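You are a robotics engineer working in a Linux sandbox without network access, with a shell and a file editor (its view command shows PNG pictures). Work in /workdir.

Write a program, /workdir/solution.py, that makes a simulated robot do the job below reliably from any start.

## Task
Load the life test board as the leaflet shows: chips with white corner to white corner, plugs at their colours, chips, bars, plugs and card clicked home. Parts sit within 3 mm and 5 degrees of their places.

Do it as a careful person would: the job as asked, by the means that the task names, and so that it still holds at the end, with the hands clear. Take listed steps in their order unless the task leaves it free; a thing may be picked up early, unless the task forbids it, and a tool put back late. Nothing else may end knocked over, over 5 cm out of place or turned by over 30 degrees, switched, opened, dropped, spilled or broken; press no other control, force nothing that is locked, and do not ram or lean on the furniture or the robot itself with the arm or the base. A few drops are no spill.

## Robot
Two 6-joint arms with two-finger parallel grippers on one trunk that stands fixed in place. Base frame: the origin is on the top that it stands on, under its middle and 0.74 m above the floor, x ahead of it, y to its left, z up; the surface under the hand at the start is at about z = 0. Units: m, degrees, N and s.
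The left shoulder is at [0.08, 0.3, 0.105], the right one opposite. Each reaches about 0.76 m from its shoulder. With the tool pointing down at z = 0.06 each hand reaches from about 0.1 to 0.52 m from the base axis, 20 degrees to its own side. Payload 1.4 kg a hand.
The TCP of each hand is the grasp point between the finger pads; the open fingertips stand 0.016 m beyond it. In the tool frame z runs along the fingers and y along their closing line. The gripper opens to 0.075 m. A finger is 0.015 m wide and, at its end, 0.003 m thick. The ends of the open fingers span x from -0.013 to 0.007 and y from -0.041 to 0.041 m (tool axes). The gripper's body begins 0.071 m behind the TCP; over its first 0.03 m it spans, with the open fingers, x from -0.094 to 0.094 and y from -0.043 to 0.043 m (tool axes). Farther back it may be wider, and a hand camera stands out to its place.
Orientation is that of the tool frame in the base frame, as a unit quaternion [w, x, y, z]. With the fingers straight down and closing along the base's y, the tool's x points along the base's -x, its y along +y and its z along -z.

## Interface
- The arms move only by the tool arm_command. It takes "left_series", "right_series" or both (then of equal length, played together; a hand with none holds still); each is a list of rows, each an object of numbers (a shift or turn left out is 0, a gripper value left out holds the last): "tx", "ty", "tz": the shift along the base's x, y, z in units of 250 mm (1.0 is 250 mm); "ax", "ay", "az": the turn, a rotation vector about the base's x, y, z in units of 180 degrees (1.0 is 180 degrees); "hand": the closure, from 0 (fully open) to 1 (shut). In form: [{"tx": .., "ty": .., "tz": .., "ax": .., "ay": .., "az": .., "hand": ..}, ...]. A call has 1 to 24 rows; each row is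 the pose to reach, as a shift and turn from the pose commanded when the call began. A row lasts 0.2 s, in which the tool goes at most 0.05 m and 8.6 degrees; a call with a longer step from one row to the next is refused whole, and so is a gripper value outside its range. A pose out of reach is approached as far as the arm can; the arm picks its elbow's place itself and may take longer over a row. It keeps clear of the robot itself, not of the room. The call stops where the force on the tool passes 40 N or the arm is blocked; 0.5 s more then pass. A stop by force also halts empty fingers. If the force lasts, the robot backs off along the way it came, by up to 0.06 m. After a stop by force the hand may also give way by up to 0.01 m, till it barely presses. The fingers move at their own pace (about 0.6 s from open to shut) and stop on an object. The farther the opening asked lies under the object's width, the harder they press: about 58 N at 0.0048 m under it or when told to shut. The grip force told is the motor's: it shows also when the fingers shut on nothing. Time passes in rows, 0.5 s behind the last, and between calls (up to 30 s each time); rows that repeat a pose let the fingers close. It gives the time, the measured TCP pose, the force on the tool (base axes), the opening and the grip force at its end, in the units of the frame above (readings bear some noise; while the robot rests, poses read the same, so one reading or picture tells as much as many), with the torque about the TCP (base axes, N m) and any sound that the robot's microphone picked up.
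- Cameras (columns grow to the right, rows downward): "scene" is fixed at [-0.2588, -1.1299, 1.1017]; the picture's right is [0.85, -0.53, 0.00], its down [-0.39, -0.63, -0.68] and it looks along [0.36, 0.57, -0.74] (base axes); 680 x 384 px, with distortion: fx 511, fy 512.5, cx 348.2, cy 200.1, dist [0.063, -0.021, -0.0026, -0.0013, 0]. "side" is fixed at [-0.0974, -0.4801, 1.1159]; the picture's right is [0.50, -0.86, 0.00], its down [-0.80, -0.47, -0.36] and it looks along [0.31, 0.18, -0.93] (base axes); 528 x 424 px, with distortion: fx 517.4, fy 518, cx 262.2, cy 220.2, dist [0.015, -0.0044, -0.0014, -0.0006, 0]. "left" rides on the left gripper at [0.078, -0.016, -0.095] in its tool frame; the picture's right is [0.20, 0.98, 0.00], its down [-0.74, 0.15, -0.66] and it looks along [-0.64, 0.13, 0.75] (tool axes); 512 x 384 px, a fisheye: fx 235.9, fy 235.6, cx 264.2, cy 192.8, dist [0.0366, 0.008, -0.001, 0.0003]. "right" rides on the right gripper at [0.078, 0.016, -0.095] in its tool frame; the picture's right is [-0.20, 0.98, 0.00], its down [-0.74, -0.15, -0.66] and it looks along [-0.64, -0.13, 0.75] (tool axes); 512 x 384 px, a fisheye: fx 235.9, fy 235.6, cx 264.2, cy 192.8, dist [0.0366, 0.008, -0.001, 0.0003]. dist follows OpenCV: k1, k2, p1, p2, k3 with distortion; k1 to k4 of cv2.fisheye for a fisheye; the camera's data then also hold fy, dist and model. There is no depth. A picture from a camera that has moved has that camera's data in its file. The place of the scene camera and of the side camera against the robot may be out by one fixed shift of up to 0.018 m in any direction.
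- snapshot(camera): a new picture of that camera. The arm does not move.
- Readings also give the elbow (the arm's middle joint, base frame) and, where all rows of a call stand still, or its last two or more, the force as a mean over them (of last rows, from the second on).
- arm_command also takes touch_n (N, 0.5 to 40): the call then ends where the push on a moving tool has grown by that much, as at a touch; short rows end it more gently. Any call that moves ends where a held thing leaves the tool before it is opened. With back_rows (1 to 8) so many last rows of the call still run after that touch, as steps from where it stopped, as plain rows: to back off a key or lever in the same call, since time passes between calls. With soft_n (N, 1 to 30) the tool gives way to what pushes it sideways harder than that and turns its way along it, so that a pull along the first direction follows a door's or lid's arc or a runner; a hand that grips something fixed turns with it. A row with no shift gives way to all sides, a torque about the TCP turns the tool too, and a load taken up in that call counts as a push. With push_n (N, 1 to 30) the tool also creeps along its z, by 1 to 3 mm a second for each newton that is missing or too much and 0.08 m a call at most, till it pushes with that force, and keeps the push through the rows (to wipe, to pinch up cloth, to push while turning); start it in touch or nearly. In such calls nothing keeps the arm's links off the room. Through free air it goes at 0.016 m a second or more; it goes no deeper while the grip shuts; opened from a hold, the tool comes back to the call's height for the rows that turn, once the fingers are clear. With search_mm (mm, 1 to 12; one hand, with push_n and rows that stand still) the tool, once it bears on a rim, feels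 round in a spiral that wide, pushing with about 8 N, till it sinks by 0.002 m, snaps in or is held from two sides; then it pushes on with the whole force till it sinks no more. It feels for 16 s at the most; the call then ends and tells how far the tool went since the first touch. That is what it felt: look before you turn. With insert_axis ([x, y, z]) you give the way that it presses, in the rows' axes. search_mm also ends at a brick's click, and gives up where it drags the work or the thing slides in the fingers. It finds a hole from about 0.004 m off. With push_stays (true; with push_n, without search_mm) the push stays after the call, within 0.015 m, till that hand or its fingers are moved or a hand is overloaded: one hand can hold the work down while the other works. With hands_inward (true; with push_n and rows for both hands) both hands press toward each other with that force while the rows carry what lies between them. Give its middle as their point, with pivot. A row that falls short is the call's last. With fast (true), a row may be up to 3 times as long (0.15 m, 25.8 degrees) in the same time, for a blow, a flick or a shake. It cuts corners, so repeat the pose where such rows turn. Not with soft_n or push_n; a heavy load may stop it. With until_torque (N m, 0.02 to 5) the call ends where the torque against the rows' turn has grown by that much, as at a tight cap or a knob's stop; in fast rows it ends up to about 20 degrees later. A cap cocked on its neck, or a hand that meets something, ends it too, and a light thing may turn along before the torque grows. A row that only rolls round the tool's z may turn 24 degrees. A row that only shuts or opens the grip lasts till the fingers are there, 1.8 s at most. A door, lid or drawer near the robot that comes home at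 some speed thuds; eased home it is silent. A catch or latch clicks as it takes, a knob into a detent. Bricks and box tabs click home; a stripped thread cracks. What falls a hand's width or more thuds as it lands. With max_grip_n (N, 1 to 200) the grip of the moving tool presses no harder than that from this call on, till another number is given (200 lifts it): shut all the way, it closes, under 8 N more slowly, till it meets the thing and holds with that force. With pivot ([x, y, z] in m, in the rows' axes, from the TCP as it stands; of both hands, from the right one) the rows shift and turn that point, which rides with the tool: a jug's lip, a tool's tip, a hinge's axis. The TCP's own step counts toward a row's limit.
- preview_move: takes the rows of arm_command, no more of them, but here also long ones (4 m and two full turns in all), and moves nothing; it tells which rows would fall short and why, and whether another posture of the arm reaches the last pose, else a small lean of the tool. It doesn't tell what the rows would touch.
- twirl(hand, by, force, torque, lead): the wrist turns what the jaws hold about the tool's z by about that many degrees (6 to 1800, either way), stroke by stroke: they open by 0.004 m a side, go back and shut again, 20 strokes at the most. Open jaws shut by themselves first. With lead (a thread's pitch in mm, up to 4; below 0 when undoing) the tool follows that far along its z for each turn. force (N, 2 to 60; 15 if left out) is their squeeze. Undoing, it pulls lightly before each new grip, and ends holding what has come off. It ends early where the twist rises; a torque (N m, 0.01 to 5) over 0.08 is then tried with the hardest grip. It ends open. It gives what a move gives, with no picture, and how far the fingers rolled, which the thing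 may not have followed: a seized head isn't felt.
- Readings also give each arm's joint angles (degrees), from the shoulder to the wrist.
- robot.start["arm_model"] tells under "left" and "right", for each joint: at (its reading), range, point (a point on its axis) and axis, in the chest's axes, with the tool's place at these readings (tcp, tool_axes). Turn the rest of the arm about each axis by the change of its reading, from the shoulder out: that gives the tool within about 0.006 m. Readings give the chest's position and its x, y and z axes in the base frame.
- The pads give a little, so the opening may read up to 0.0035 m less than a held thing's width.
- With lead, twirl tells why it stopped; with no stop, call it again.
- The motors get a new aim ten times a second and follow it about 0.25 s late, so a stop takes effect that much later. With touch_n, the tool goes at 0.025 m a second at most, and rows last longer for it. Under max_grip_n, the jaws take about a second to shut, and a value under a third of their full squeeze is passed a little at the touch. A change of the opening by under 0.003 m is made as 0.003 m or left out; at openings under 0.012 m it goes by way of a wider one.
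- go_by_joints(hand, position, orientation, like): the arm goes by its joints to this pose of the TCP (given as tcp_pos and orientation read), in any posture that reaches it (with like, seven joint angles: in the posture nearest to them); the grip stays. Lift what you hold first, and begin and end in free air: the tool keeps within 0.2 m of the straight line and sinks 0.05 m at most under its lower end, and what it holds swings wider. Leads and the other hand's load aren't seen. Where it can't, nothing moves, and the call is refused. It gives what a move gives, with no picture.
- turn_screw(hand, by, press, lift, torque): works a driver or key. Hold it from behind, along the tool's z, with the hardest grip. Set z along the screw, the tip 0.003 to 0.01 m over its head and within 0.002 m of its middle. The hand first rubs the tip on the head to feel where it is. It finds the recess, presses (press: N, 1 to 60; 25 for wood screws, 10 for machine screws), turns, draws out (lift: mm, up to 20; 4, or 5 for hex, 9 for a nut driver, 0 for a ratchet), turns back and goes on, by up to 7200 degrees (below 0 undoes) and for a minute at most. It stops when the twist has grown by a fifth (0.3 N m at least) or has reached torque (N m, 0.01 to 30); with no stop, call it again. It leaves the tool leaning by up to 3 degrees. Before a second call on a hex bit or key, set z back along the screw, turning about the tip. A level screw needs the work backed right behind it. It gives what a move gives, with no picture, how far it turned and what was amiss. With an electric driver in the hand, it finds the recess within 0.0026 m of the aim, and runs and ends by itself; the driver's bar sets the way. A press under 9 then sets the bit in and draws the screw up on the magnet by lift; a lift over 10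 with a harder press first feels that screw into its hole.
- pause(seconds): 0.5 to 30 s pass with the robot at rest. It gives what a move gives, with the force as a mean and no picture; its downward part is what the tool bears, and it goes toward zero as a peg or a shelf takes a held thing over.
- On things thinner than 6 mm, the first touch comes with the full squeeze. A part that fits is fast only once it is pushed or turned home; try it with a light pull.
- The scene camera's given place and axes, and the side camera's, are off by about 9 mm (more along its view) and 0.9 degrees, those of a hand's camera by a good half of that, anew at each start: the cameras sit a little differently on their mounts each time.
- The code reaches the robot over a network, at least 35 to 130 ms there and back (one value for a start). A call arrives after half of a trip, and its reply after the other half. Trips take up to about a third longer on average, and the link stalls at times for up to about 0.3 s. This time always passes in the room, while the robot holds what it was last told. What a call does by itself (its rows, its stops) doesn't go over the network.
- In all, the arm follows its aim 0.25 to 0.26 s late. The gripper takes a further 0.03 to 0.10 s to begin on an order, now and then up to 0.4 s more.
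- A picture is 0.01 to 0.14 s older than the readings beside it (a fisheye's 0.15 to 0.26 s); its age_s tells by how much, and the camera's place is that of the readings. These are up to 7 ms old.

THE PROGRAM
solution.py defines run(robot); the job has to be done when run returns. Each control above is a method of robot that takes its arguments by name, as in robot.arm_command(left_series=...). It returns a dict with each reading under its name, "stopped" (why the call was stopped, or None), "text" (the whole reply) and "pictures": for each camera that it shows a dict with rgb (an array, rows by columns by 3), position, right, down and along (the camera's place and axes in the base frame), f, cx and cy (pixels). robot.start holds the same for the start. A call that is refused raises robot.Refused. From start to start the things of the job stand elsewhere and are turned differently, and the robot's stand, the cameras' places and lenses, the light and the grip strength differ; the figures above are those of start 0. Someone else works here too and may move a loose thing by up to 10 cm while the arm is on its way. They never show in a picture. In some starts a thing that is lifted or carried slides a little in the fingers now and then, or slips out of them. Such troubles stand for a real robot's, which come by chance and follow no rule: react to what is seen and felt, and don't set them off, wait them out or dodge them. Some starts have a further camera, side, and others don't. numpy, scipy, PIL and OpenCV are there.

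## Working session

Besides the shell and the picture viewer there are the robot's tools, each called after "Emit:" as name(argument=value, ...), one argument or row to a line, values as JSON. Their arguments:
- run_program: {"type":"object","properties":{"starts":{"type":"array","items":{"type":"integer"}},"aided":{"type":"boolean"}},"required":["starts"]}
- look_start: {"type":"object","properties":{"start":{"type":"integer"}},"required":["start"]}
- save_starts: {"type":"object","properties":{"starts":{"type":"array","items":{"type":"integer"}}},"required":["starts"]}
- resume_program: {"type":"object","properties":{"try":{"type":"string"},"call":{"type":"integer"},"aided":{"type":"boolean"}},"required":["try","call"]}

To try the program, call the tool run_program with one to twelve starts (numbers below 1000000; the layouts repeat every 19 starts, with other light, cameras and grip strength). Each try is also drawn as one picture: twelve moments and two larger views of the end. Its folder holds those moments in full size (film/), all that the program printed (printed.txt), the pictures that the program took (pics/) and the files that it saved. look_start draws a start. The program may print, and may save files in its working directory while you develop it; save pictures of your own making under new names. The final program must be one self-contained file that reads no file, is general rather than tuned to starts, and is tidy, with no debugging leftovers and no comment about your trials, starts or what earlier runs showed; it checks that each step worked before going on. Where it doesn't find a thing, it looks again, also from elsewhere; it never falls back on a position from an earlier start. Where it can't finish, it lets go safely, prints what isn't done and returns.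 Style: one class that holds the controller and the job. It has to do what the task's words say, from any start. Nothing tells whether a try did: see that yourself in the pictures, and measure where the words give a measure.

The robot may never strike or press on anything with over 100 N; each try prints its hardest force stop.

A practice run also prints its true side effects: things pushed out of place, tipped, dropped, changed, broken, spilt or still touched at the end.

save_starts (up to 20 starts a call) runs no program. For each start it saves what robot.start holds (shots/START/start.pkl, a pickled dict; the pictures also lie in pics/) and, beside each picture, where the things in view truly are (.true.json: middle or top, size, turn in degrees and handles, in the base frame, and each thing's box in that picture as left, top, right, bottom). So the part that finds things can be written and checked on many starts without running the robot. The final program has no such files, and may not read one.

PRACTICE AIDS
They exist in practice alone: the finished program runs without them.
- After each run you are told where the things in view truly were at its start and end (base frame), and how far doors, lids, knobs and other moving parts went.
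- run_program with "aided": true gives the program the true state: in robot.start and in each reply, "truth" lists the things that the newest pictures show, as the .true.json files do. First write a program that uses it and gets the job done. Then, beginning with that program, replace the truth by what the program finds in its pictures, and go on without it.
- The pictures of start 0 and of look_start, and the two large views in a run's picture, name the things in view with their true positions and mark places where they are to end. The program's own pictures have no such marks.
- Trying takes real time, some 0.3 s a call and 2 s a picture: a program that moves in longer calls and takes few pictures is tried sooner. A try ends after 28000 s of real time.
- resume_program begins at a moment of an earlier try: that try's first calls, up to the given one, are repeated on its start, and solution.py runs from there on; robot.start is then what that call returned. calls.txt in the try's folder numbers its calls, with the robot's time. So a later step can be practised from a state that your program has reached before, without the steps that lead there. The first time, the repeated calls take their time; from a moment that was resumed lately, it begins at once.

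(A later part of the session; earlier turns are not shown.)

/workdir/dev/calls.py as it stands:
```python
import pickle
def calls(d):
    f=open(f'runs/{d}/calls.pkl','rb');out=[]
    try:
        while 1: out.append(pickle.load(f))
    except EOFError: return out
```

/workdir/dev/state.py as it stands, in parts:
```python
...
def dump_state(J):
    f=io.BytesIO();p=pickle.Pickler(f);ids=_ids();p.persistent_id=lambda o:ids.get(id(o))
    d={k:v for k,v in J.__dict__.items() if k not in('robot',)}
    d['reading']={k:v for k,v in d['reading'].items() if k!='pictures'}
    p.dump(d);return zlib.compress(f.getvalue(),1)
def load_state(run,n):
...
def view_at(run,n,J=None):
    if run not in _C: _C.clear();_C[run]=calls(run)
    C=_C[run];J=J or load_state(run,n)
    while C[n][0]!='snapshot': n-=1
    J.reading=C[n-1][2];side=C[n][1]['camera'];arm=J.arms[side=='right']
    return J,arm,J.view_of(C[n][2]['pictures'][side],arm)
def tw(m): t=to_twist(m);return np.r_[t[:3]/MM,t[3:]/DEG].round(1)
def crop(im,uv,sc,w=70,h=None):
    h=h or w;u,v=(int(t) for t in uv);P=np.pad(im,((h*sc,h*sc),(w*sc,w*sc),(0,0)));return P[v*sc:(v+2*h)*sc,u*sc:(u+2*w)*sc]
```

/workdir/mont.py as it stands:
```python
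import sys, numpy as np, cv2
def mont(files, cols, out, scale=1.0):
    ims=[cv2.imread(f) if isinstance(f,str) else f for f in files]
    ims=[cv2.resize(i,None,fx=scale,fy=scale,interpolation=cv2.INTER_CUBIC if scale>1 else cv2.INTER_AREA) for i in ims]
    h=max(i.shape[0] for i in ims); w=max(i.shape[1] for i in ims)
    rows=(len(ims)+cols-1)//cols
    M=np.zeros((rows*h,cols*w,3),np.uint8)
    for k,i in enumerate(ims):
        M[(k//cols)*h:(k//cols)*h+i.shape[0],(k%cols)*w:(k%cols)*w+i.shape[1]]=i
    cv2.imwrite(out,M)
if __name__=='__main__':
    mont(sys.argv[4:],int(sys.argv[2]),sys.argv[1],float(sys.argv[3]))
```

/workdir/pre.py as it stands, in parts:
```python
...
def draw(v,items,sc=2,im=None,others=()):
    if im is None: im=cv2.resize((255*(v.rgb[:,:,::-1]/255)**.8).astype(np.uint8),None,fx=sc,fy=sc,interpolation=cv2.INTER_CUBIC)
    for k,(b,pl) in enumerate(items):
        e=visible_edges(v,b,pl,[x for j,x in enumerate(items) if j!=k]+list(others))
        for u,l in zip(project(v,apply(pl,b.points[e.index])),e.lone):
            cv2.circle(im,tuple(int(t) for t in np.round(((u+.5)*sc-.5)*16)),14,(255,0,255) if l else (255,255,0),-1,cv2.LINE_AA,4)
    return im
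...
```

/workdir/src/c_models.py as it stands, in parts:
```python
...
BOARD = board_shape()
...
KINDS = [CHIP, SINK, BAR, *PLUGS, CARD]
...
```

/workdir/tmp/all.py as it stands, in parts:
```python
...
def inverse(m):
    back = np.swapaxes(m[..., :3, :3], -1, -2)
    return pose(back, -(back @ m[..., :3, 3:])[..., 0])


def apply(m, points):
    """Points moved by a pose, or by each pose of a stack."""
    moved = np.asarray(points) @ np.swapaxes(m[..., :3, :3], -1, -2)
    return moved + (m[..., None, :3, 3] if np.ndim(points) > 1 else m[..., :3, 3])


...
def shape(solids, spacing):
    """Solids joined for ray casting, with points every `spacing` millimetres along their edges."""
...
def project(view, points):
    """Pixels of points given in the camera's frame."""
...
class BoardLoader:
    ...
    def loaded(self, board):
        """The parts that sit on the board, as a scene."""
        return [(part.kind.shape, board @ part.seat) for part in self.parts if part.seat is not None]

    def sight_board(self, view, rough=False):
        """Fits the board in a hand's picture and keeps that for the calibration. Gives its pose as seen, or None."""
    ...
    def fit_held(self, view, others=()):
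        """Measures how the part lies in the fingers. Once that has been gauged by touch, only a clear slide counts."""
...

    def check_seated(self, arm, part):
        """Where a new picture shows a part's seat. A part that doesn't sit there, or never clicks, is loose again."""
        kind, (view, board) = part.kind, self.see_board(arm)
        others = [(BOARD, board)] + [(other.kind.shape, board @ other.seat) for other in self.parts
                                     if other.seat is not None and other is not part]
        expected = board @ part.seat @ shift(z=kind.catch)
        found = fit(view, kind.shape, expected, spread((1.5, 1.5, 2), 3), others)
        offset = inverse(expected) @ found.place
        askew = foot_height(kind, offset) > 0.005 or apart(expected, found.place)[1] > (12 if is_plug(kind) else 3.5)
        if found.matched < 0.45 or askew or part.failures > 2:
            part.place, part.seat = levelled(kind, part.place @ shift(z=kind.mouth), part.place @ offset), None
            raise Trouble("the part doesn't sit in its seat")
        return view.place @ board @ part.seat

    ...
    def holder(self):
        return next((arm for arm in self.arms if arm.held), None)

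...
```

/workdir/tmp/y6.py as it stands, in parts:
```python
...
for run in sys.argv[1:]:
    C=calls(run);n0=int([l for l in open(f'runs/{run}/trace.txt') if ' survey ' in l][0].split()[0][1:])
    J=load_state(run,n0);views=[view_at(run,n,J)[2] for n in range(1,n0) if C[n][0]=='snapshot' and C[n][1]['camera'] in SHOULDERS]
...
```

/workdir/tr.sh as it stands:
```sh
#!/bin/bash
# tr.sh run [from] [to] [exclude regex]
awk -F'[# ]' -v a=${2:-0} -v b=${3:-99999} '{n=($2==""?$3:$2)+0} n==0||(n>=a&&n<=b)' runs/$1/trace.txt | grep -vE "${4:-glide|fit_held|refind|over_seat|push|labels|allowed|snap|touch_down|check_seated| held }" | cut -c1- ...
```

Emit:
run_program(
  starts=[153,157,158,161,162,164],
)

```text
start 153: the program ran to its end; ended at 961 s after 777 calls; force stops 0; side effects: none; picture: runs/036_start153/film.png
truly, at the start (base frame, m): heat sink middle [0.275, -0.083, 0.013], turned 1.0 degrees; heat sink middle [0.298, 0.098, 0.013], turned -61.0 degrees; heat sink middle [0.366, -0.128, 0.013], turned -168.0 degrees; ceramic chip middle [0.163, -0.05, 0.017], turned -104.0 degrees; clamp bar middle [0.258, -0.575, 0.006], turned -104.0 degrees; red load plug middle [-0.038, -0.602, 0.007], turned -11.0 degrees; ceramic chip middle [0.145, -0.123, 0.017], turned -104.0 degrees; clamp bar middle [0.318, -0.685, 0.006], turned -66.0 degrees; yellow load plug middle [0.092, -0.486, 0.007], turned -14.0 degrees; ceramic chip middle [0.127, -0.196, 0.017], turned -104.0 degrees; clamp bar middle [0.167, -0.79, 0.006], turned -85.0 degrees; white load plug middle [-0.003, -0.546, 0.007], turned -97.0 degrees; pattern card middle [0.361, -0.571, 0.032], turned -123.0 degrees; board leaflet middle [0.571, -0.291, 0.133], turned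 -95.0 degrees; card block middle [0.362, -0.569, 0.007], turned -123.0 degrees; chip stand middle [0.145, -0.123, 0.006], turned -104.0 degrees
truly, at the end (base frame, m): heat sink middle [0.256, -0.43, 0.045], turned -90.0 degrees; heat sink middle [0.256, -0.27, 0.045], turned -90.0 degrees; heat sink middle [0.256, -0.35, 0.045], turned 90.0 degrees; ceramic chip middle [0.256, -0.35, 0.028], turned -90.0 degrees; clamp bar middle [0.256, -0.27, 0.064], turned -90.0 degrees; red load plug middle [0.189, -0.27, 0.032], turned 90.0 degrees; ceramic chip middle [0.256, -0.27, 0.028], turned -90.0 degrees; clamp bar middle [0.256, -0.35, 0.064], turned 90.0 degrees; yellow load plug middle [0.189, -0.35, 0.032], turned 90.0 degrees; clamp bar middle [0.256, -0.43, 0.064], turned 90.0 degrees; white load plug middle [0.19, -0.43, 0.032], turned 90.0 degrees; pattern card middle [0.256, -0.484, 0.046], turned -90.0 degrees; plug carrier middle [0.18, -0.635, 0.005], turned -90.0 degrees

start 157: the program ran to its end; ended at 1288 s after 1015 calls; force stops 0; side effects: none; picture: runs/036_start157/film.png
truly, at the start (base frame, m): heat sink middle [0.049, 0.087, 0.013], turned -150.0 degrees; heat sink middle [0.077, -0.143, 0.013], turned -113.0 degrees; heat sink middle [0.453, 0.211, 0.013], turned 146.0 degrees; ceramic chip middle [0.185, -0.082, 0.017], turned 33.0 degrees; clamp bar middle [0.54, 0.508, 0.006], turned 32.0 degrees; red load plug middle [0.67, 0.279, 0.007], turned -143.0 degrees; ceramic chip middle [0.248, -0.041, 0.017], turned 33.0 degrees; clamp bar middle [0.549, 0.584, 0.006], turned 38.0 degrees; yellow load plug middle [0.581, 0.323, 0.007], turned 118.0 degrees; ceramic chip middle [0.311, 0.0, 0.017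], turned 33.0 degrees; clamp bar middle [0.633, 0.58, 0.006], turned 56.0 degrees; white load plug middle [0.664, 0.356, 0.007], turned -149.0 degrees; pattern card middle [0.494, 0.444, 0.032], turned 67.0 degrees; card block middle [0.493, 0.443, 0.007], turned 67.0 degrees; plug carrier middle [0.605, 0.435, 0.005], turned 45.0 degrees; chip stand middle [0.248, -0.041, 0.006], turned 33.0 degrees
truly, at the end (base frame, m): heat sink middle [0.406, 0.345, 0.045], turned -135.0 degrees; heat sink middle [0.293, 0.231, 0.045], turned 45.0 degrees; heat sink middle [0.349, 0.287, 0.045], turned 45.0 degrees; ceramic chip middle [0.349, 0.287, 0.028], turned 45.0 degrees; clamp bar middle [0.406, 0.344, 0.064], turned 45.0 degrees; red load plug middle [0.34, 0.183, 0.032], turned 45.0 degrees; ceramic chip middle [0.406, 0.344, 0.028], turned 45.0 degrees; clamp bar middle [0.293, 0.231, 0.064], turned -135.0 degrees; yellow load plug middle [0.397, 0.239, 0.032], turned -135.0 degrees; ceramic chip middle [0.293, 0.231, 0.028], turned 44.0 degrees; clamp bar middle [0.349, 0.287, 0.064], turned 45.0 degrees; white load plug middle [0.454, 0.296, 0.032], turned 45.0 degrees; pattern card middle [0.445, 0.382, 0.046], turned 46.0 degrees; card block middle [0.492, 0.444, 0.007], turned 67.0 degrees; board leaflet middle [0.221, 0.589, 0.133], turned 24.0 degrees; plug carrier middle [0.605, 0.435, 0.005], turned 45.0 degrees

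start 158: the program ran to its end; ended at 1144 s after 889 calls; force stops 0; side effects: none; picture: runs/036_start158/film.png
truly, at the start (base frame, m): heat sink middle [0.368, 0.386, 0.013], turned -139.0 degrees; heat sink middle [0.314, 0.227, 0.013], turned -84.0 degrees; heat sink middle [0.378, -0.048, 0.013], turned -69.0 degrees; ceramic chip middle [0.177, 0.187, 0.017], turned -118.0 degrees; clamp bar middle [0.39, -0.215, 0.006], turned -99.0 degrees; red load plug middle [0.249, -0.404, 0.007], turned -116.0 degrees; ceramic chip middle [0.141, 0.121, 0.017], turned -118.0 degrees; clamp bar middle [0.412, -0.296, 0.006], turned -36.0 degrees; yellow load plug middle [0.137, -0.11, 0.007], turned -95.0 degrees; ceramic chip middle [0.106, 0.055, 0.017], turned -118.0 degrees; clamp bar middle [0.228, -0.5, 0.006], turned 97.0 degrees; white load plug middle [0.085, -0.171, 0.007], turned 29.0 degrees; pattern card middle [0.311, -0.28, 0.032], turned -72.0 degrees; card block middle [0.31, -0.279, 0.007], turned -72.0 degrees; plug carrier middle [0.18, -0.335, 0.005], turned -90.0 degrees; board leaflet middle [0.559, 0.037, 0.133], turned -89.0 degrees
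truly, at the end (base frame, m): heat sink middle [0.256, -0.129, 0.045], turned 90.0 degrees; heat sink middle [0.256, 0.03, 0.045], turned -90.0 degrees; heat sink middle [0.256, -0.051, 0.045], turned -90.0 degrees; ceramic chip middle [0.256, -0.13, 0.028], turned -90.0 degrees; clamp bar middle [0.256, -0.05, 0.064], turned -90.0 degrees; red load plug middle [0.19, 0.03, 0.032], turned -90.0 degrees; clamp bar middle [0.256, 0.03, 0.064], turned -90.0 degrees; yellow load plug middle [0.189, -0.05, 0.032], turned 91.0 degrees; clamp bar middle [0.256, -0.13, 0.064], turned 90.0 degrees; white load plug middle [0.189, -0.13, 0.032], turned 90.0 degrees; pattern card middle [0.256, -0.184, 0.046], turned 91.0 degrees

start 161: the program ran to its end; ended at 957 s after 761 calls; force stops 0; side effects: none; picture: runs/036_start161/film.png
truly, at the start (base frame, m): heat sink middle [0.379, -0.125, 0.013], turned 138.0 degrees; heat sink middle [0.341, 0.145, 0.013], turned 129.0 degrees; heat sink middle [0.39, -0.445, 0.013], turned -120.0 degrees; ceramic chip middle [0.179, 0.006, 0.017], turned -99.0 degrees; clamp bar middle [0.361, -0.609, 0.006], turned 88.0 degrees; red load plug middle [0.18, -0.69, 0.018], turned -90.0 degrees; ceramic chip middle [0.168, -0.068, 0.017], turned -99.0 degrees; clamp bar middle [0.264, -0.703, 0.006], turned -93.0 degrees; yellow load plug middle [0.085, -0.512, 0.007], turned -79.0 degrees; ceramic chip middle [0.156, -0.143, 0.017], turned -99.0 degrees; clamp bar middle [0.398, -0.705, 0.006], turned 36.0 degrees; white load plug middle [0.24, -0.566, 0.007], turned 85.0 degrees; pattern card middle [0.373, -0.532, 0.032], turned -84.0 degrees; board leaflet middle [0.575, -0.408, 0.133], turned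 -93.0 degrees; card block middle [0.372, -0.53, 0.007], turned -84.0 degrees; chip stand middle [0.168, -0.068, 0.006], turned -99.0 degrees
truly, at the end (base frame, m): heat sink middle [0.257, -0.27, 0.045], turned 90.0 degrees; heat sink middle [0.256, -0.43, 0.045], turned 90.0 degrees; heat sink middle [0.255, -0.35, 0.045], turned -90.0 degrees; ceramic chip middle [0.256, -0.35, 0.028], turned -90.0 degrees; clamp bar middle [0.256, -0.27, 0.064], turned 90.0 degrees; red load plug middle [0.189, -0.269, 0.033], turned 90.0 degrees; ceramic chip middle [0.256, -0.43, 0.028], turned -90.0 degrees; clamp bar middle [0.256, -0.35, 0.064], turned -90.0 degrees; yellow load plug middle [0.189, -0.35, 0.032], turned 90.0 degrees; ceramic chip middle [0.256, -0.27, 0.028], turned -90.0 degrees; clamp bar middle [0.256, -0.43, 0.064], turned 90.0 degrees; white load plug middle [0.189, -0.43, 0.032], turned -90.0 degrees; pattern card middle [0.256, -0.484, 0.046], turned -91.0 degrees; plug carrier middle [0.18, -0.635, 0.005], turned -90.0 degrees

start 162: the program ran to its end; ended at 878 s after 747 calls; force stops 0; side effects: none; picture: runs/036_start162/film.png
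truly, at the start (base frame, m): heat sink middle [0.102, 0.028, 0.013], turned -7.0 degrees; heat sink middle [0.389, -0.129, 0.013], turned -67.0 degrees; heat sink middle [0.293, 0.095, 0.013], turned 103.0 degrees; ceramic chip middle [0.185, 0.18, 0.017], turned -90.0 degrees; clamp bar middle [0.271, -0.473, 0.006], turned -85.0 degrees; red load plug middle [0.027, -0.485, 0.007], turned -33.0 degrees; ceramic chip middle [0.185, 0.105, 0.017], turned -90.0 degrees; clamp bar middle [0.329, -0.55, 0.006], turned -117.0 degrees; yellow load plug middle [0.139, -0.358, 0.007], turned -36.0 degrees; ceramic chip middle [0.185, 0.03, 0.017], turned -90.0 degrees; clamp bar middle [0.241, -0.651, 0.006], turned -168.0 degrees; white load plug middle [0.107, -0.549, 0.007], turned 111.0 degrees; pattern card middle [0.321, -0.383, 0.032], turned -81.0 degrees; card block middle [0.32, -0.382, 0.007], turned -81.0 degrees; board leaflet middle [0.563, -0.221, 0.133], turned -93.0 degrees; chip stand middle [0.185, 0.105, 0.006], turned -90.0 degrees
truly, at the end (base frame, m): heat sink middle [0.256, -0.28, 0.045], turned -90.0 degrees; heat sink middle [0.256, -0.12, 0.045], turned -90.0 degrees; heat sink middle [0.256, -0.2, 0.045], turned 90.0 degrees; ceramic chip middle [0.256, -0.12, 0.028], turned -90.0 degrees; clamp bar middle [0.256, -0.28, 0.064], turned -90.0 degrees; red load plug middle [0.189, -0.12, 0.032], turned 90.0 degrees; ceramic chip middle [0.256, -0.28, 0.028], turned -90.0 degrees; clamp bar middle [0.256, -0.12, 0.064], turned -90.0 degrees; yellow load plug middle [0.19, -0.2, 0.032], turned -90.0 degrees; ceramic chip middle [0.256, -0.2, 0.028], turned -91.0 degrees; clamp bar middle [0.256, -0.2, 0.064], turned -90.0 degrees; white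 load plug middle [0.189, -0.28, 0.032], turned -91.0 degrees; pattern card middle [0.256, -0.334, 0.046], turned -90.0 degrees; plug carrier middle [0.18, -0.485, 0.005], turned -90.0 degrees

start 164: the program ran to its end; ended at 1475 s after 1194 calls; force stops 0; side effects: none; picture: runs/036_start164/film.png
truly, at the start (base frame, m): heat sink middle [0.389, 0.351, 0.013], turned -115.0 degrees; heat sink middle [0.331, 0.156, 0.013], turned 128.0 degrees; heat sink middle [0.367, 0.014, 0.013], turned -8.0 degrees; ceramic chip middle [0.217, 0.297, 0.017], turned -94.0 degrees; clamp bar middle [0.264, -0.304, 0.006], turned -73.0 degrees; red load plug middle [0.373, -0.398, 0.007], turned -171.0 degrees; ceramic chip middle [0.212, 0.222, 0.017], turned -94.0 degrees; clamp bar middle [0.431, -0.294, 0.006], turned -176.0 degrees; yellow load plug middle [0.002, -0.191, 0.007], turned -109.0 degrees; ceramic chip middle [0.208, 0.148, 0.017], turned -94.0 degrees; clamp bar middle [0.231, -0.474, 0.006], turned 164.0 degrees; white load plug middle [0.137, -0.232, 0.007], turned 147.0 degrees; pattern card middle [0.357, -0.227, 0.032], turned -102.0 degrees; card block middle [0.358, -0.226, 0.007], turned -102.0 degrees; chip stand middle [0.212, 0.222, 0.006], turned -94.0 degrees; plug carrier middle [0.18, -0.335, 0.005], turned -90.0 degrees
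truly, at the end (base frame, m): heat sink middle [0.255, -0.049, 0.045], turned -90.0 degrees; heat sink middle [0.255, 0.03, 0.045], turned 90.0 degrees; heat sink middle [0.256, -0.13, 0.045], turned -90.0 degrees; clamp bar middle [0.256, -0.13, 0.064], turned -90.0 degrees; red load plug middle [0.189, 0.03, 0.032], turned -90.0 degrees; clamp bar middle [0.256, -0.05, 0.064], turned -90.0 degrees; yellow load plug middle [0.19, -0.05, 0.032], turned 90.0 degrees; clamp bar middle [0.256, 0.03, 0.064], turned -90.0 degrees; white load plug middle [0.189, -0.13, 0.032], turned 90.0 degrees; pattern card middle [0.256, -0.184, 0.046], turned -90.0 degrees
```

```bash
cd /workdir && for s in 153 157 158 161 162 164; do echo "$s: $(cat runs/036_start$s/printed.txt | head -3) $(grep -c TROUBLE runs/036_start$s/trace.txt) $(tail -1 runs/036_start$s/trace.txt)"; grep -h TROUBLE runs/036_start$s/trace.txt | cut -c1-120; done
```

```text
153:  1 END cpu 138 MB 482 missing [0, 0, 0, 0, 0, 0, 0]
#625 TROUBLE Trouble("the part isn't where it was") < load step pick refind
157:  6 END cpu 196 MB 684 missing [0, 0, 0, 0, 0, 0, 0]
#558 TROUBLE Trouble("the board isn't seen") < load step insert over_seat see_board
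#571 TROUBLE Trouble("the board isn't seen") < load step insert enter touch_down over_seat see_board
#620 TROUBLE Trouble('the part needs another grip') < load step pick
#672 TROUBLE Trouble("the fingers didn't close on the part") < load step pick
#680 TROUBLE Trouble('the part needs another grip') < load step pick
#887 TROUBLE Trouble('the part needs another grip') < load step pick
158:  5 END cpu 125 MB 435 missing [0, 0, 0, 0, 0, 0, 0]
#287 TROUBLE Trouble('the move was stopped') < load step pick rise glide send
#545 TROUBLE Trouble('a pose is out of reach') < load step pick lower glide send
#553 TROUBLE Trouble('a pose is out of reach') < load step pick lower glide send
#557 TROUBLE Trouble('a pose is out of reach') < load step pick go_to travel send
#561 TROUBLE Trouble('a pose is out of reach') < load step pick go_to travel send
161:  0 END cpu 118 MB 359 missing [0, 0, 0, 0, 0, 0, 0]
162:  1 END cpu 92 MB 355 missing [0, 0, 0, 0, 0, 0, 0]
#315 TROUBLE Trouble("the part isn't where it was") < load step pick refind
164:  6 END cpu 185 MB 349 missing [0, 0, 0, 0, 0, 0, 0]
#141 TROUBLE Trouble('a pose is out of reach') < load step pick glide send
#428 TROUBLE Trouble("the part isn't where it was") < load step pick refind
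#535 TROUBLE Trouble('the part has moved') < load step pick
#549 TROUBLE Trouble('the move was stopped') < load step pick rise glide send
#1017 TROUBLE Trouble("the part doesn't enter its seat") < load step insert enter
#1152 TROUBLE Trouble("the part doesn't enter its seat") < load step insert enter
```

```bash
cd /workdir && python sum.py 036_start157:520:900 036_start158:270:300 036_start158:530:620 036_start164:130:160 036_start164:520:570 036_start164:880:1200 | cut -c1-700
```

```text
== 036_start157
p1.7 p1.8 p1.9 p-3.6 [#558 the board isn't seen <see_board] >SL44 [#571 the board isn't seen <see_board] >TL44 
#581 clamp(225,70,0,y30) 2.6L >SL7 p-6.2 *snap 
#615 clamp(540,504,0,y32) 8.1L [#620 the part needs another grip <pick] 
#621 clamp(531,484,0,y67) 4.3L >SL14 p-4.4 *snap 
#659 white(676,367,7,y-48) 16.9L [#672 the fingers didn't close on the part <pick] 
#673 white(673,359,7,y-63) 24.8L [#680 the part needs another grip <pick] 
#681 white(691,362,7,y-93) 31.5L >TL43 
#704 white(274,69,7,y-93) 18.7L >TL41 
#728 white(470,140,0,y150) 3.3L >SL17 rim-0.6 p-0.3 p-1.8 *snap 
#782 yellow(568,315,7,y118) 20.6L >TL8 
#807 yellow(232,117,7,y-32) 16.7R >TR42 
#835 yellow(365,105,0,y-150) 1.7L >SL2 rim-0.2 p-2.7 *snap 
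#883 red(680,289,7,y-53) 16.4L [#887 the part needs another grip <pick] 
#888 red(677,268,7,y-143) 23.7L 
END cpu 196 MB 684 missing [0, 0, 0, 0, 0, 0, 0]
== 036_start158
#273 heat(366,384,0,y41) 2.0L {#286 a'stopped in row 5 (left hand): the held thing} [#287 the move was stopped <send] 
#288 heat(378,-48,0,y111) 3.2R 
END cpu 125 MB 435 missing [0, 0, 0, 0, 0, 0, 0]
== 036_start158
*snap 
#535 white(79,-161,7,y30) 29.4L {#543 athe arm would meet the robot's body; short by} [#545 a pose is out of reach <send] 
#546 white(76,-161,7,y29) 33.6L {#551 athe arm would meet the robot's body; short by} [#553 a pose is out of reach <send] 
#554 white(77,-161,7,y30) 35.6L {#555 athe arm would meet the robot's body; short by} [#557 a pose is out of reach <send] 
#558 white(77,-161,7,y30) 43.9L {#559 athe arm would meet the robot's body; short by} [#561 a pose is out of reach <send] 
#561 white(77,-161,7,y30) 48.4R >TR6 
#590 white(295,161,7,y179) 16.4L >SL41 rim-3.2 
END cpu 125 MB 435 missing [0, 0, 0, 0, 0, 0, 0]
== 036_start164
{#139 athe arm would meet the robot's body; short by} [#141 a pose is out of reach <send] 
#142 chip(219,297,12,y-93) 6.5L >TL9 
END cpu 185 MB 349 missing [0, 0, 0, 0, 0, 0, 0]
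== 036_start164
#524 white(112,129,7,y147) 17.2L [#535 the part has moved <pick] 
#536 white(110,118,7,y147) 18.7L {#548 a'stopped in row 5 (left hand): the held thing} [#549 the move was stopped <send] 
END cpu 185 MB 349 missing [0, 0, 0, 0, 0, 0, 0]
== 036_start164
rim-3.4 p-0.2 p-0. p-0. p-0.1 p-0.2 p-0.2 p-0.2 p-0.4 p-0.3 p-0.4 p-0.4 p-0.4 p-0.4 p-0.5 p-0.5 [#1017 the part doesn't enter its seat <enter] >SR4 rim-3.5 p0.1 p0.1 p-0. p-0.1 p-0. p0. p0. p-0.2 p-0.1 p-0.2 p-0.1 p-0.2 p-0.2 p-0.3 p-0.2 [#1152 the part doesn't enter its seat <enter] >SR3 rim-1.5 p0.2 p-3.1 *snap 
END cpu 185 MB 349 missing [0, 0, 0, 0, 0, 0, 0]
```

```bash
cd /workdir && cat dev/state.py pre.py tmp/v8.py tmp/y1.py
```

```text
import pickle,zlib,io
def _ids(): return {id(k):i for i,k in enumerate(KINDS)}
def dump_state(J):
    f=io.BytesIO();p=pickle.Pickler(f);ids=_ids();p.persistent_id=lambda o:ids.get(id(o))
    d={k:v for k,v in J.__dict__.items() if k not in('robot',)}
    d['reading']={k:v for k,v in d['reading'].items() if k!='pictures'}
    p.dump(d);return zlib.compress(f.getvalue(),1)
def load_state(run,n):
    f=open(f'/workdir/runs/{run}/states.pkl','rb');best=None
    try:
        while 1:
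            k,b=pickle.load(f)
            if k<=n: best=(k,b)
    except EOFError: pass
    u=pickle.Unpickler(io.BytesIO(zlib.decompress(best[1])));u.persistent_load=lambda i:KINDS[i]
    J=BoardLoader.__new__(BoardLoader);J.__dict__.update(u.load());J.n=best[0];return J
sys.path.insert(0,'/workdir/dev')
from calls import calls
_C={}
def view_at(run,n,J=None):
    if run not in _C: _C.clear();_C[run]=calls(run)
    C=_C[run];J=J or load_state(run,n)
    while C[n][0]!='snapshot': n-=1
    J.reading=C[n-1][2];side=C[n][1]['camera'];arm=J.arms[side=='right']
    return J,arm,J.view_of(C[n][2]['pictures'][side],arm)
def tw(m): t=to_twist(m);return np.r_[t[:3]/MM,t[3:]/DEG].round(1)
def crop(im,uv,sc,w=70,h=None):
    h=h or w;u,v=(int(t) for t in uv);P=np.pad(im,((h*sc,h*sc),(w*sc,w*sc),(0,0)));return P[v*sc:(v+2*h)*sc,u*sc:(u+2*w)*sc]
import sys,glob,pickle,time,json; sys.path.insert(0,'/workdir')
_src=''.join(open(_f).read() for _f in sorted(glob.glob('/workdir/src/[a-z]_*.py')))
open('/workdir/tmp/all.py','w').write(_src)
exec(compile(_src,'/workdir/tmp/all.py','exec'))
from mont import mont
np.set_printoptions(precision=3,suppress=True,linewidth=170,legacy='1.25')
camT=camera_place
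PCOL=dict(table=(150,130,90),green=(0,160,0),metal=(160,190,190),brown=(130,60,20),blue=(0,60,255),dark=(0,0,0),white=(255,255,255),red=(255,0,0),yellow=(255,255,0),orange=(255,130,0),purple=(200,0,200),paper=(200,200,160))
def paintimg(v):
    C=np.array([PCOL[n] for n in PAINTS],float)
    return (np.einsum("khw,kc->hwc",v.shares/255,C)+(1-v.shares.sum(0)/255).clip(0)[...,None]*np.array([0,255,255])).astype(np.uint8)[:,:,::-1]
def draw(v,items,sc=2,im=None,others=()):
    if im is None: im=cv2.resize((255*(v.rgb[:,:,::-1]/255)**.8).astype(np.uint8),None,fx=sc,fy=sc,interpolation=cv2.INTER_CUBIC)
    for k,(b,pl) in enumerate(items):
        e=visible_edges(v,b,pl,[x for j,x in enumerate(items) if j!=k]+list(others))
        for u,l in zip(project(v,apply(pl,b.points[e.index])),e.lone):
            cv2.circle(im,tuple(int(t) for t in np.round(((u+.5)*sc-.5)*16)),14,(255,0,255) if l else (255,255,0),-1,cv2.LINE_AA,4)
    return im
_mv=make_view
def make_view(picture,place):
    v=_mv(picture,place);v.rgb=picture['rgb'].astype(np.float32);return v
exec(open('pre.py').read()); exec(open('dev/state.py').read())
run=sys.argv[1];ims=[]
for n in map(int,sys.argv[2:]):
    J,arm,v=view_at(run,n)
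    im=(255*(v.rgb[:,:,::-1]/255)**.7).astype(np.uint8)
    ims.append(cv2.resize(im[100:384,110:420],None,fx=2,fy=2,interpolation=cv2.INTER_CUBIC))
    if arm.held: print(n,'tips in part frame',(apply(arm.held.grip,np.array([[.0071,0,.016],[-.0052,0,.016]]))/MM).round(1).tolist(),'tool',tw(J.tool(arm)),J.motors(arm).round())
cv2.imwrite('tmp/o.png',np.hstack(ims))
exec(open('pre.py').read()); exec(open('dev/state.py').read())
run=sys.argv[1];ims=[]
for n in map(int,sys.argv[2:]):
    J,arm,v=view_at(run,n)
    place=inverse(v.place)@J.board
    oth=J.loaded(place)+J.load_in(v)
    f=fit(v,BOARD,place,spread(10,2),oth,(10,8,6,4,3,2,2,1.5))
    e=f.edges;tell=e.lone&(e.paints[:,0]!=e.paints[:,1]);ag=(np.abs(f.errors)<.8)&(f.weights>.1)
    print(n,'count',f.count,'matched',round(f.matched,2),tw(inverse(place)@f.place),v.table)
    names=list(PAINT_CODES)
    for pr in {tuple(sorted(p)) for p in e.paints[tell].tolist()}:
        m=tell&(np.sort(e.paints,1)==pr).all(1);print('  ',names[pr[0]+2],names[pr[1]+2],m.sum(),ag[m].mean().round(2),(f.weights[m]>.1).mean().round(2))
    im=cv2.resize((255*(v.rgb[:,:,::-1]/255)**.8).astype(np.uint8),None,fx=2,fy=2,interpolation=cv2.INTER_CUBIC)
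    for u,a,t in zip(project(v,apply(f.place,BOARD.points[e.index])),ag,tell):
        if t: cv2.circle(im,tuple(int(t) for t in np.round(((u+.5)*2-.5)*16)),20,(0,255,0) if a else (0,0,255),-1,cv2.LINE_AA,4)
    ims.append(im)
cv2.imwrite('tmp/o.png',np.hstack(ims[:2]))
```

```bash
cd /workdir && W=130 ./tr.sh 036_start164 880 1200 "glide|refind|over_seat|push|labels|allowed" | awk 'NR<16 || NR>92' ; W=130 ./tr.sh 036_start164 880 1200 "glide|refind|over_seat|push|labels|allowed|fit_held" | sed -n 5,22p;  python tmp/y1.py 036_start157 558 571
```

```text
#881 t1166 fit_held [0.5 -0.4 2.9 -0.2 -1.7 -0.1] w42.8 m0.85
#886 t1171 fit_held [-1.6 -0.2 0.2 0.1 3.2 0.] w42.8 m0.69
#886 t1171 touch_down pattern RIM [1.1 3.2 -3.4 0.1 4.8 -0.]
#889 t1174 fit_held [-1.6 -0.2 0.2 0.1 3.2 0.] w42.8 m0.75
#896 t1181 fit_held [-1.6 -0.2 0.2 0.1 3.2 0.] w42.8 m0.68
#896 t1181 touch_down pattern [0. 0. 0.] [-0.7 0.3 -0.2 0.1 0.3 0.]
#899 t1183 fit_held [-2. 0.1 -2.7 0.3 4.7 0.1] w42.8 m0.78
#905 t1190 fit_held [-2. 0.1 -2.7 0.3 4.7 0.1] w42.8 m0.65
#905 t1190 touch_down pattern [0.5 -0.4 0.] [0.9 -0.2 -0. -0.1 -0.1 -0.]
#908 t1192 fit_held [-2. 0.1 -2.7 0.3 4.7 0.1] w42.8 m0.83
#913 t1197 fit_held [-2. 0.1 -2.7 0.3 4.7 0.1] w42.8 m0.65
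#913 t1197 touch_down pattern [0. -0.6 0.] [0.7 -0. -0. -0.2 -0.2 -0.]
#916 t1200 fit_held [-2. 0.1 -2.7 0.3 4.7 0.1] w42.8 m0.79
#921 t1205 fit_held [-2. 0.1 -2.7 0.3 4.7 0.1] w42.8 m0.71
#921 t1205 touch_down pattern [-0.5 -1.1 0.] [-1.6 0.2 -0.1 0.1 0.2 0.1]
#1135 t1409 touch_down pattern [-0.3 -1.6 0.] [0.7 -0.3 -0.2 0. 0.1 0.3]
#1138 t1412 fit_held [-1.2 0.4 -2.5 0.8 3.8 -0.1] w43.1 m0.80
#1143 t1417 fit_held [-1.2 0.4 -2.5 0.8 3.8 -0.1] w43.1 m0.61
#1143 t1417 touch_down pattern [-1. -1.8 0.] [-1.6 -1.4 -0.3 0.1 0.1 0.1]
#1146 t1420 fit_held [-1.2 0.4 -2.5 0.8 3.8 -0.1] w43.1 m0.81
#1151 t1425 fit_held [-1.2 0.4 -2.5 0.8 3.8 -0.1] w43.1 m0.64
#1151 t1425 touch_down pattern [-0.9 -1.3 0.] [-1.6 -1.3 -0.2 0. 0.1 -0.1]
#1152 TROUBLE Trouble("the part doesn't enter its seat") < load step insert enter
#1152 t1426 plan pattern card (358,-229,4,y78) price 51.1 right held w44 tilt 3>3 to (255,-185,18,y90) seat
#1155 t1429 fit_held [0.4 0.6 0.1 0.4 -0.4 0.] w43.1 m0.75
#1159 t1433 fit_held [0.3 0.4 -0.4 0.6 0.3 0.2] w43.1 m0.78
#1164 t1438 fit_held [0.6 0.4 -0.2 0.5 -0.2 -0.] w43.1 m0.66
#1164 t1438 touch_down pattern RIM [3.5 2.8 -1.5 -0. -0.3 -0.2]
#1167 t1441 fit_held [0.6 0.4 -0.2 0.5 -0.2 -0.] w43.1 m0.70
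#1174 t1448 fit_held [0.6 0.4 -0.2 0.5 -0.2 -0.] w43.1 m0.64
#1174 t1448 touch_down pattern [0. 0. 0.] [1.2 0.6 0.2 -0.2 -0.1 0.2]
#1177 t1450 fit_held [0.6 0.4 -0.2 0.5 -0.2 -0.] w43.1 m0.79
#1183 t1456 fit_held [0.6 0.4 -0.2 0.5 -0.2 -0.] w43.1 m0.71
#1183 t1456 touch_down pattern [-0.4 -0.2 0.] [-0.2 0. -3.1 0.1 -0.1 -0.2]
#1186 t1459 fit_held [0.6 0.4 -0.2 0.5 -0.2 -0.] w43.1 m0.68
 #1189 arm_command {'heard': 'snap'}
END cpu 185 MB 349 missing [0, 0, 0, 0, 0, 0, 0]
#921 t1205 touch_down pattern [-0.5 -1.1 0.] [-1.6 0.2 -0.1 0.1 0.2 0.1]
#929 t1212 touch_down pattern [-0. -1.4 0.] [-1.2 -1.1 -0.2 -0. 0.2 -0.]
#937 t1220 touch_down pattern [0.5 -1.3 0.] [-0.4 -1.8 -0.2 -0.1 0.2 -0.2]
#946 t1229 touch_down pattern [0.4 -0.7 0.] [-0.4 -0.7 -0.2 -0.2 0. -0.2]
#955 t1238 touch_down pattern [1. 0.9 0.] [0.2 0.9 -0.4 0.1 0.1 -0.1]
#964 t1246 touch_down pattern [1.2 -1.1 0.] [1.4 -0.7 -0.3 -0.1 0. 0.]
#972 t1254 touch_down pattern [-0.1 1.1 0.] [-0.5 2.2 -0.4 -0.1 0.1 0.]
#980 t1261 touch_down pattern [0.7 -1.5 0.] [1.2 -0.3 -0.4 0.1 0.2 0.3]
#988 t1269 touch_down pattern [0.3 -1.8 0.] [0.9 -0.8 -0.4 0.1 0.2 0.3]
#999 t1279 touch_down pattern [-0.6 0.2 0.] [0.1 -0.9 -0.4 -0.2 -0.1 0.1]
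#1007 t1286 touch_down pattern [-0.8 0.8 0.] [-2.2 1.1 -0.5 -0.1 0.2 -0.4]
#1016 t1295 touch_down pattern [-0.3 0.8 0.] [-1.6 0.3 -0.5 -0.1 0.2 -0.2]
#1017 TROUBLE Trouble("the part doesn't enter its seat") < load step insert enter
#1017 t1296 plan pattern card (358,-229,4,y78) price 52.5 right held w44 tilt 4>4 to (256,-185,18,y90) seat
#1029 t1308 touch_down pattern RIM [2.1 3.5 -3.5 0.2 4.1 0.]
#1037 t1316 touch_down pattern [0. 0. 0.] [-1. 0.2 0.1 -0.1 0.4 0.1]
#1045 t1323 touch_down pattern [0.6 -0.1 0.] [-0.2 0.7 0.1 -0. 0.1 0.]
#1054 t1332 touch_down pattern [0.7 -0.8 0.] [-0. -1.3 -0. -0. 0.1 -0.1]
558 count 213 matched 0.39 [ 1.2  0.6  0.2 -0.5 -0.5  0.1] [177.363 147.919  94.331]
   green metal 80 0.1 0.15
   any blue 17 0.82 0.88
   green dark 11 0.73 0.82
   any green 21 0.95 1.0
   green blue 13 0.46 0.54
   brown white 8 0.62 0.62
   green white 23 0.35 0.74
   green brown 93 0.38 0.4
   any dark 2 0.5 1.0
571 count 189 matched 0.35 [ 1.4  0.1  0.4 -0.6 -0.6  0.2] [172.44  144.272  92.866]
   green metal 74 0.0 0.01
   any blue 18 0.72 0.72
   green dark 10 0.7 0.8
   any green 22 0.91 1.0
   green blue 12 0.42 0.42
   brown white 8 0.38 0.38
   green white 22 0.36 0.68
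   green brown 87 0.37 0.39
   any dark 2 0.5 1.0
```

View /workdir/tmp/o.png

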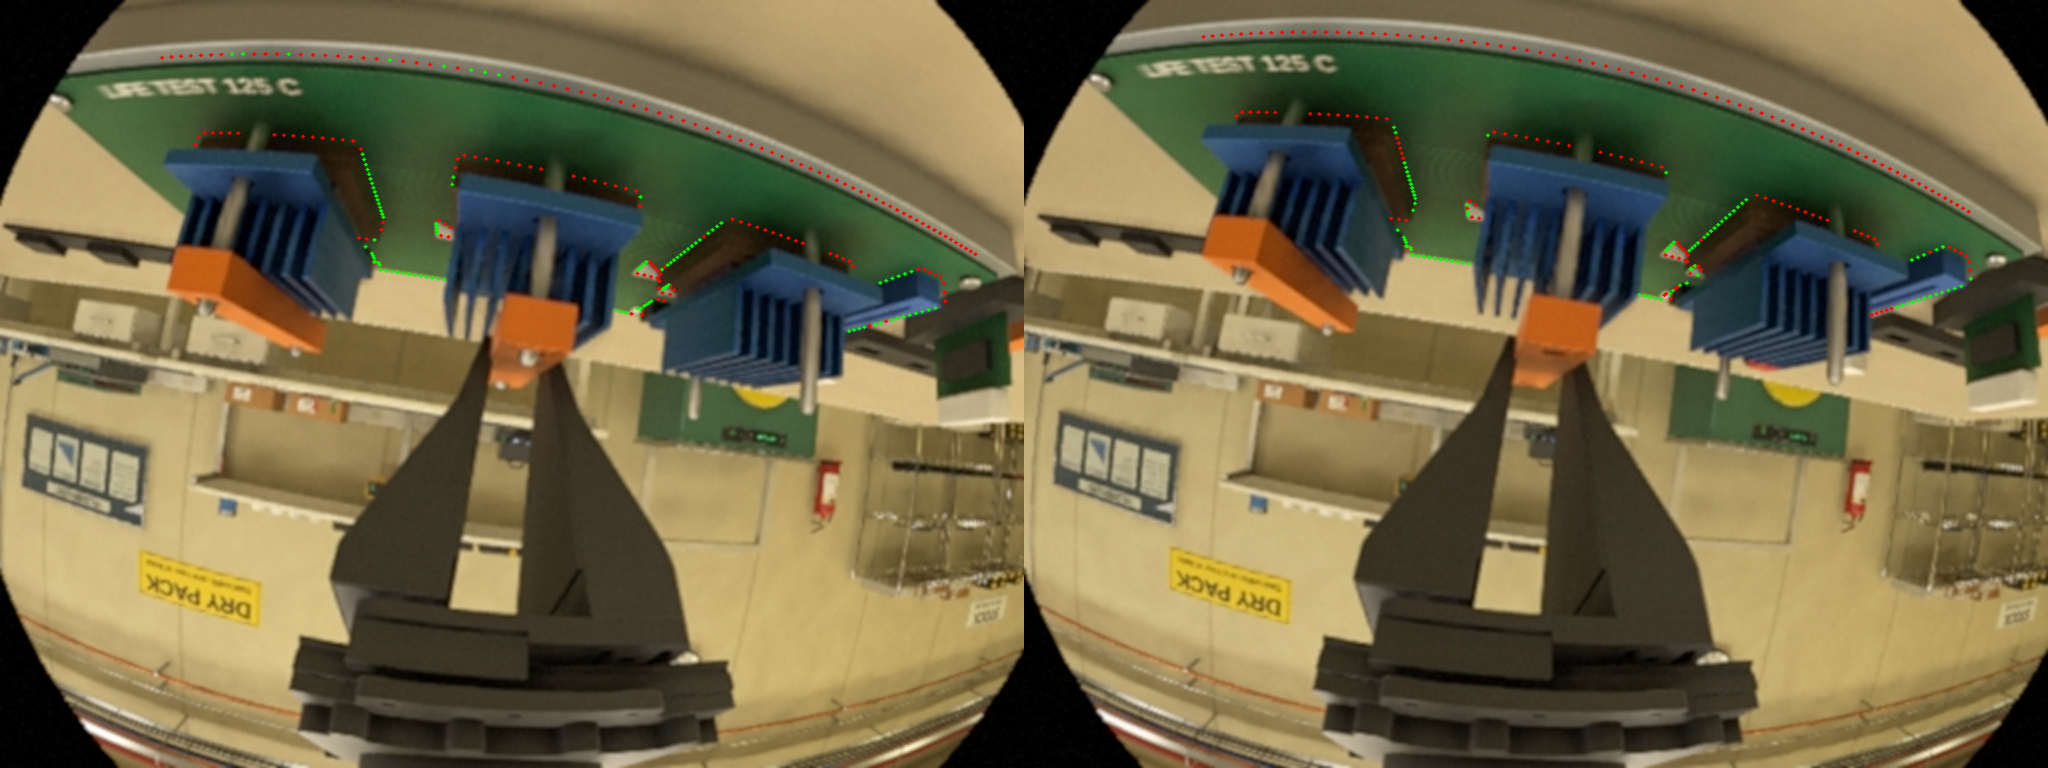

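```bash
cd /workdir && cat tmp/x1.py; cat > tmp/z1.py <<'E'
exec(open('pre.py').read()); exec(open('dev/state.py').read())
run=sys.argv[1];ims=[];J=None
for n in map(int,sys.argv[2:]):
    J,arm,v=view_at(run,n,J)
    part=arm.held
    board=inverse(v.place)@J.sight_board(v)
    oth=[(BOARD,board)]+J.loaded(board)
    part.gauged=False
    J.fit_held(v,oth)
    print(n,tw(inverse(part.first_sight)@part.sight))
    sc=5
    raw=cv2.resize((255*(v.rgb[:,:,::-1]/255)**.6).astype(np.uint8),None,fx=sc,fy=sc,interpolation=cv2.INTER_CUBIC)
    im=draw(v,[(part.kind.shape,part.sight)],sc,raw.copy(),oth)
    uv=project(v,apply(part.sight,part.kind.shape.middle))
    ims.append(np.vstack([crop(raw,uv,sc,70,45),crop(im,uv,sc,70,45)]))
cv2.imwrite('tmp/o.png',np.hstack(ims))
E
grep -E "^#8[67]" runs/036_start164/trace.txt | grep fit_held; python tmp/z1.py 036_start164 877 881 886
```

```text
exec(open('pre.py').read()); exec(open('dev/state.py').read())
run,a,b=sys.argv[1],int(sys.argv[2]),int(sys.argv[3]);show=eval(sys.argv[4]);C=calls(run);_C[run]=C;J=load_state(run,a);ims=[]
LAST=[];_fit=fit
def fit(*a,**k):
    LAST.append(_fit(*a,**k));return LAST[-1]
for n in range(a,b):
    if C[n][0]!='snapshot': continue
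    J,arm,v=view_at(run,n,J);part=arm.held;B=J.sight_board(v);board=inverse(v.place)@B if B is not None else None;O=[(BOARD,board)]+J.loaded(board) if B is not None else []
    old=part.sight;LAST.clear();J.fit_held(v,O);f=LAST[0]
    foot=project(v,f.place[:3,3]);head=project(v,apply(f.place,(0,0,part.kind.skin[:,2].max())))
    print(n,len(LAST),f'm{f.matched:.2f}',f.count,'foot',foot.round(1),'head',head.round(1),'dist %.1f'%(np.linalg.norm(f.place[:3,3])/MM),tw(inverse(part.first_sight)@f.place))
    if n in show: ims.append(crop(draw(v,[(part.kind.shape,f.place)],5,others=O),(foot+head)/2,5,62,45))
if ims: cv2.imwrite('tmp/o.png',np.vstack([np.hstack(ims[i:i+2]) for i in range(0,len(ims),2)]))
#874 t1159 fit_held [-0.1 -0.3 2.6 -0.2 -0.8 -0.1] w42.8 m0.85
#877 t1162 fit_held [-0.8 -0.2 1.8 -0.1 0.9 -0.2] w42.8 m0.78
877 [-0.8 -0.2  1.8 -0.1  0.9 -0.2]
881 [ 0.5 -0.4  2.9 -0.2 -1.7 -0.1]
886 [-1.6 -0.2  0.2  0.1  3.2  0. ]
```

View /workdir/tmp/o.png

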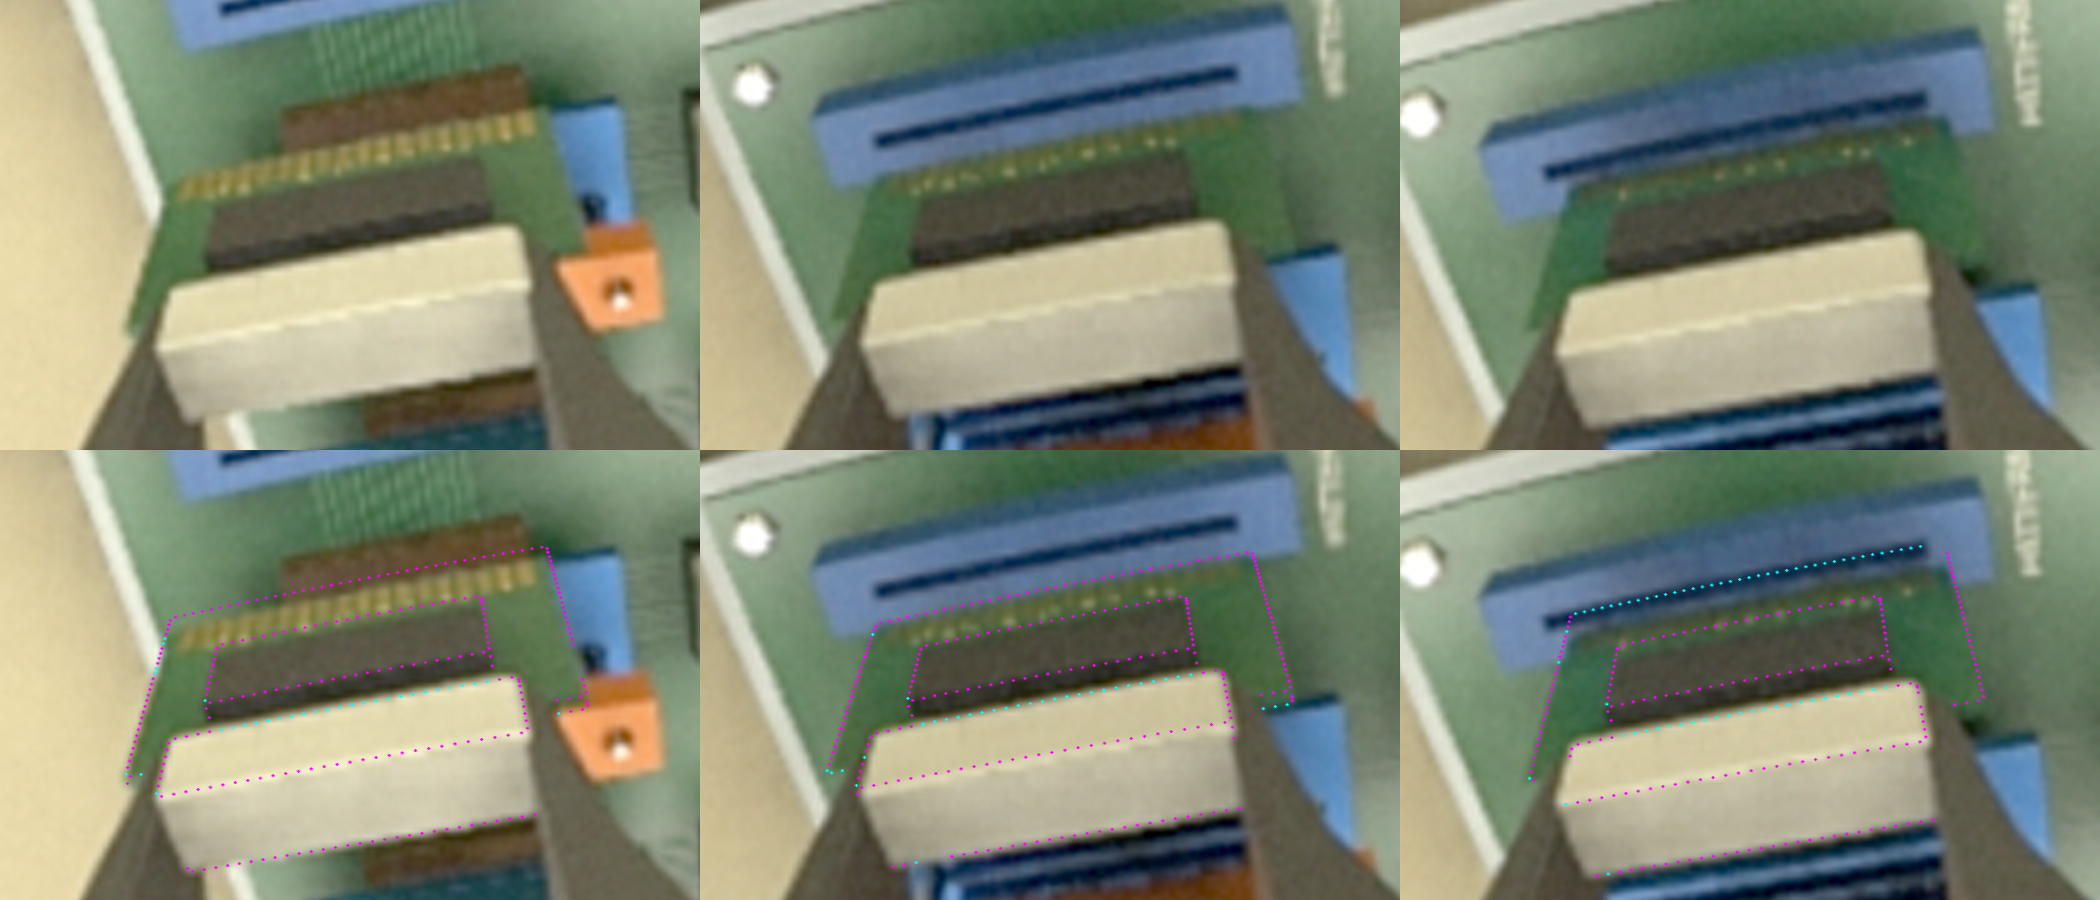

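```bash
cd /workdir && df -h /workdir | tail -1; cat dev/calls.py; cat > tmp/z2.py <<'E'
"""collect held-part sequences (from the plan 'held ... seat' to release)"""
exec(open('pre.py').read()); exec(open('dev/state.py').read())
import os
out=[]
for run in sorted(os.listdir('runs')):
    if not os.path.exists(f'runs/{run}/calls.pkl') or run[:3] in('035','030') or not os.path.exists(f'runs/{run}/states.pkl'): continue
    L=open(f'runs/{run}/trace.txt').read().splitlines();C=None
    for i,l in enumerate(L):
        if ' plan ' in l and ' held ' in l and l.endswith('seat') and ('card' in l or 'plug' in l or 'chip' in l):
            n0=int(l.split()[0][1:]);ns=[]
            for m in L[i+1:]:
                if ' plan ' in m or 'snap' in m or 'TROUBLE' in m or 'check_seated' in m: break
                if ' fit_held ' in m: ns.append(int(m.split()[0][1:]))
            ns=ns[:-1][:6] if 'chip' in l else ns[:-2][:6]
            if len(ns)<3: continue
            C=C or calls(run)
            J=load_state(run,n0);arm=J.holder()
            if not arm: continue
            p=arm.held
            out.append(dict(run=run,n0=n0,kind=KINDS.index(p.kind),state=dump_state(J),shots=[(n,{k:v for k,v in C[n-1][2].items() if k!='pictures'},C[n][2]['pictures'][arm.side]) for n in ns]))
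pickle.dump(out,open('tmp/held.pkl','wb'));print(len(out),np.bincount([o['kind'] for o in out]))
E
sed -i 's/KINDS.index(p.kind)/[k.name for k in KINDS].index(p.kind.name)/' tmp/z2.py; time python tmp/z2.py
```

```text
/dev/vda        252G  5.9G   76G   8% /
import pickle
def calls(d):
    f=open(f'runs/{d}/calls.pkl','rb');out=[]
    try:
        while 1: out.append(pickle.load(f))
    except EOFError: return out
120 [53  0  0 17 17 18 15]
real	0m3.677s
user	0m1.814s
sys	0m1.950s
```

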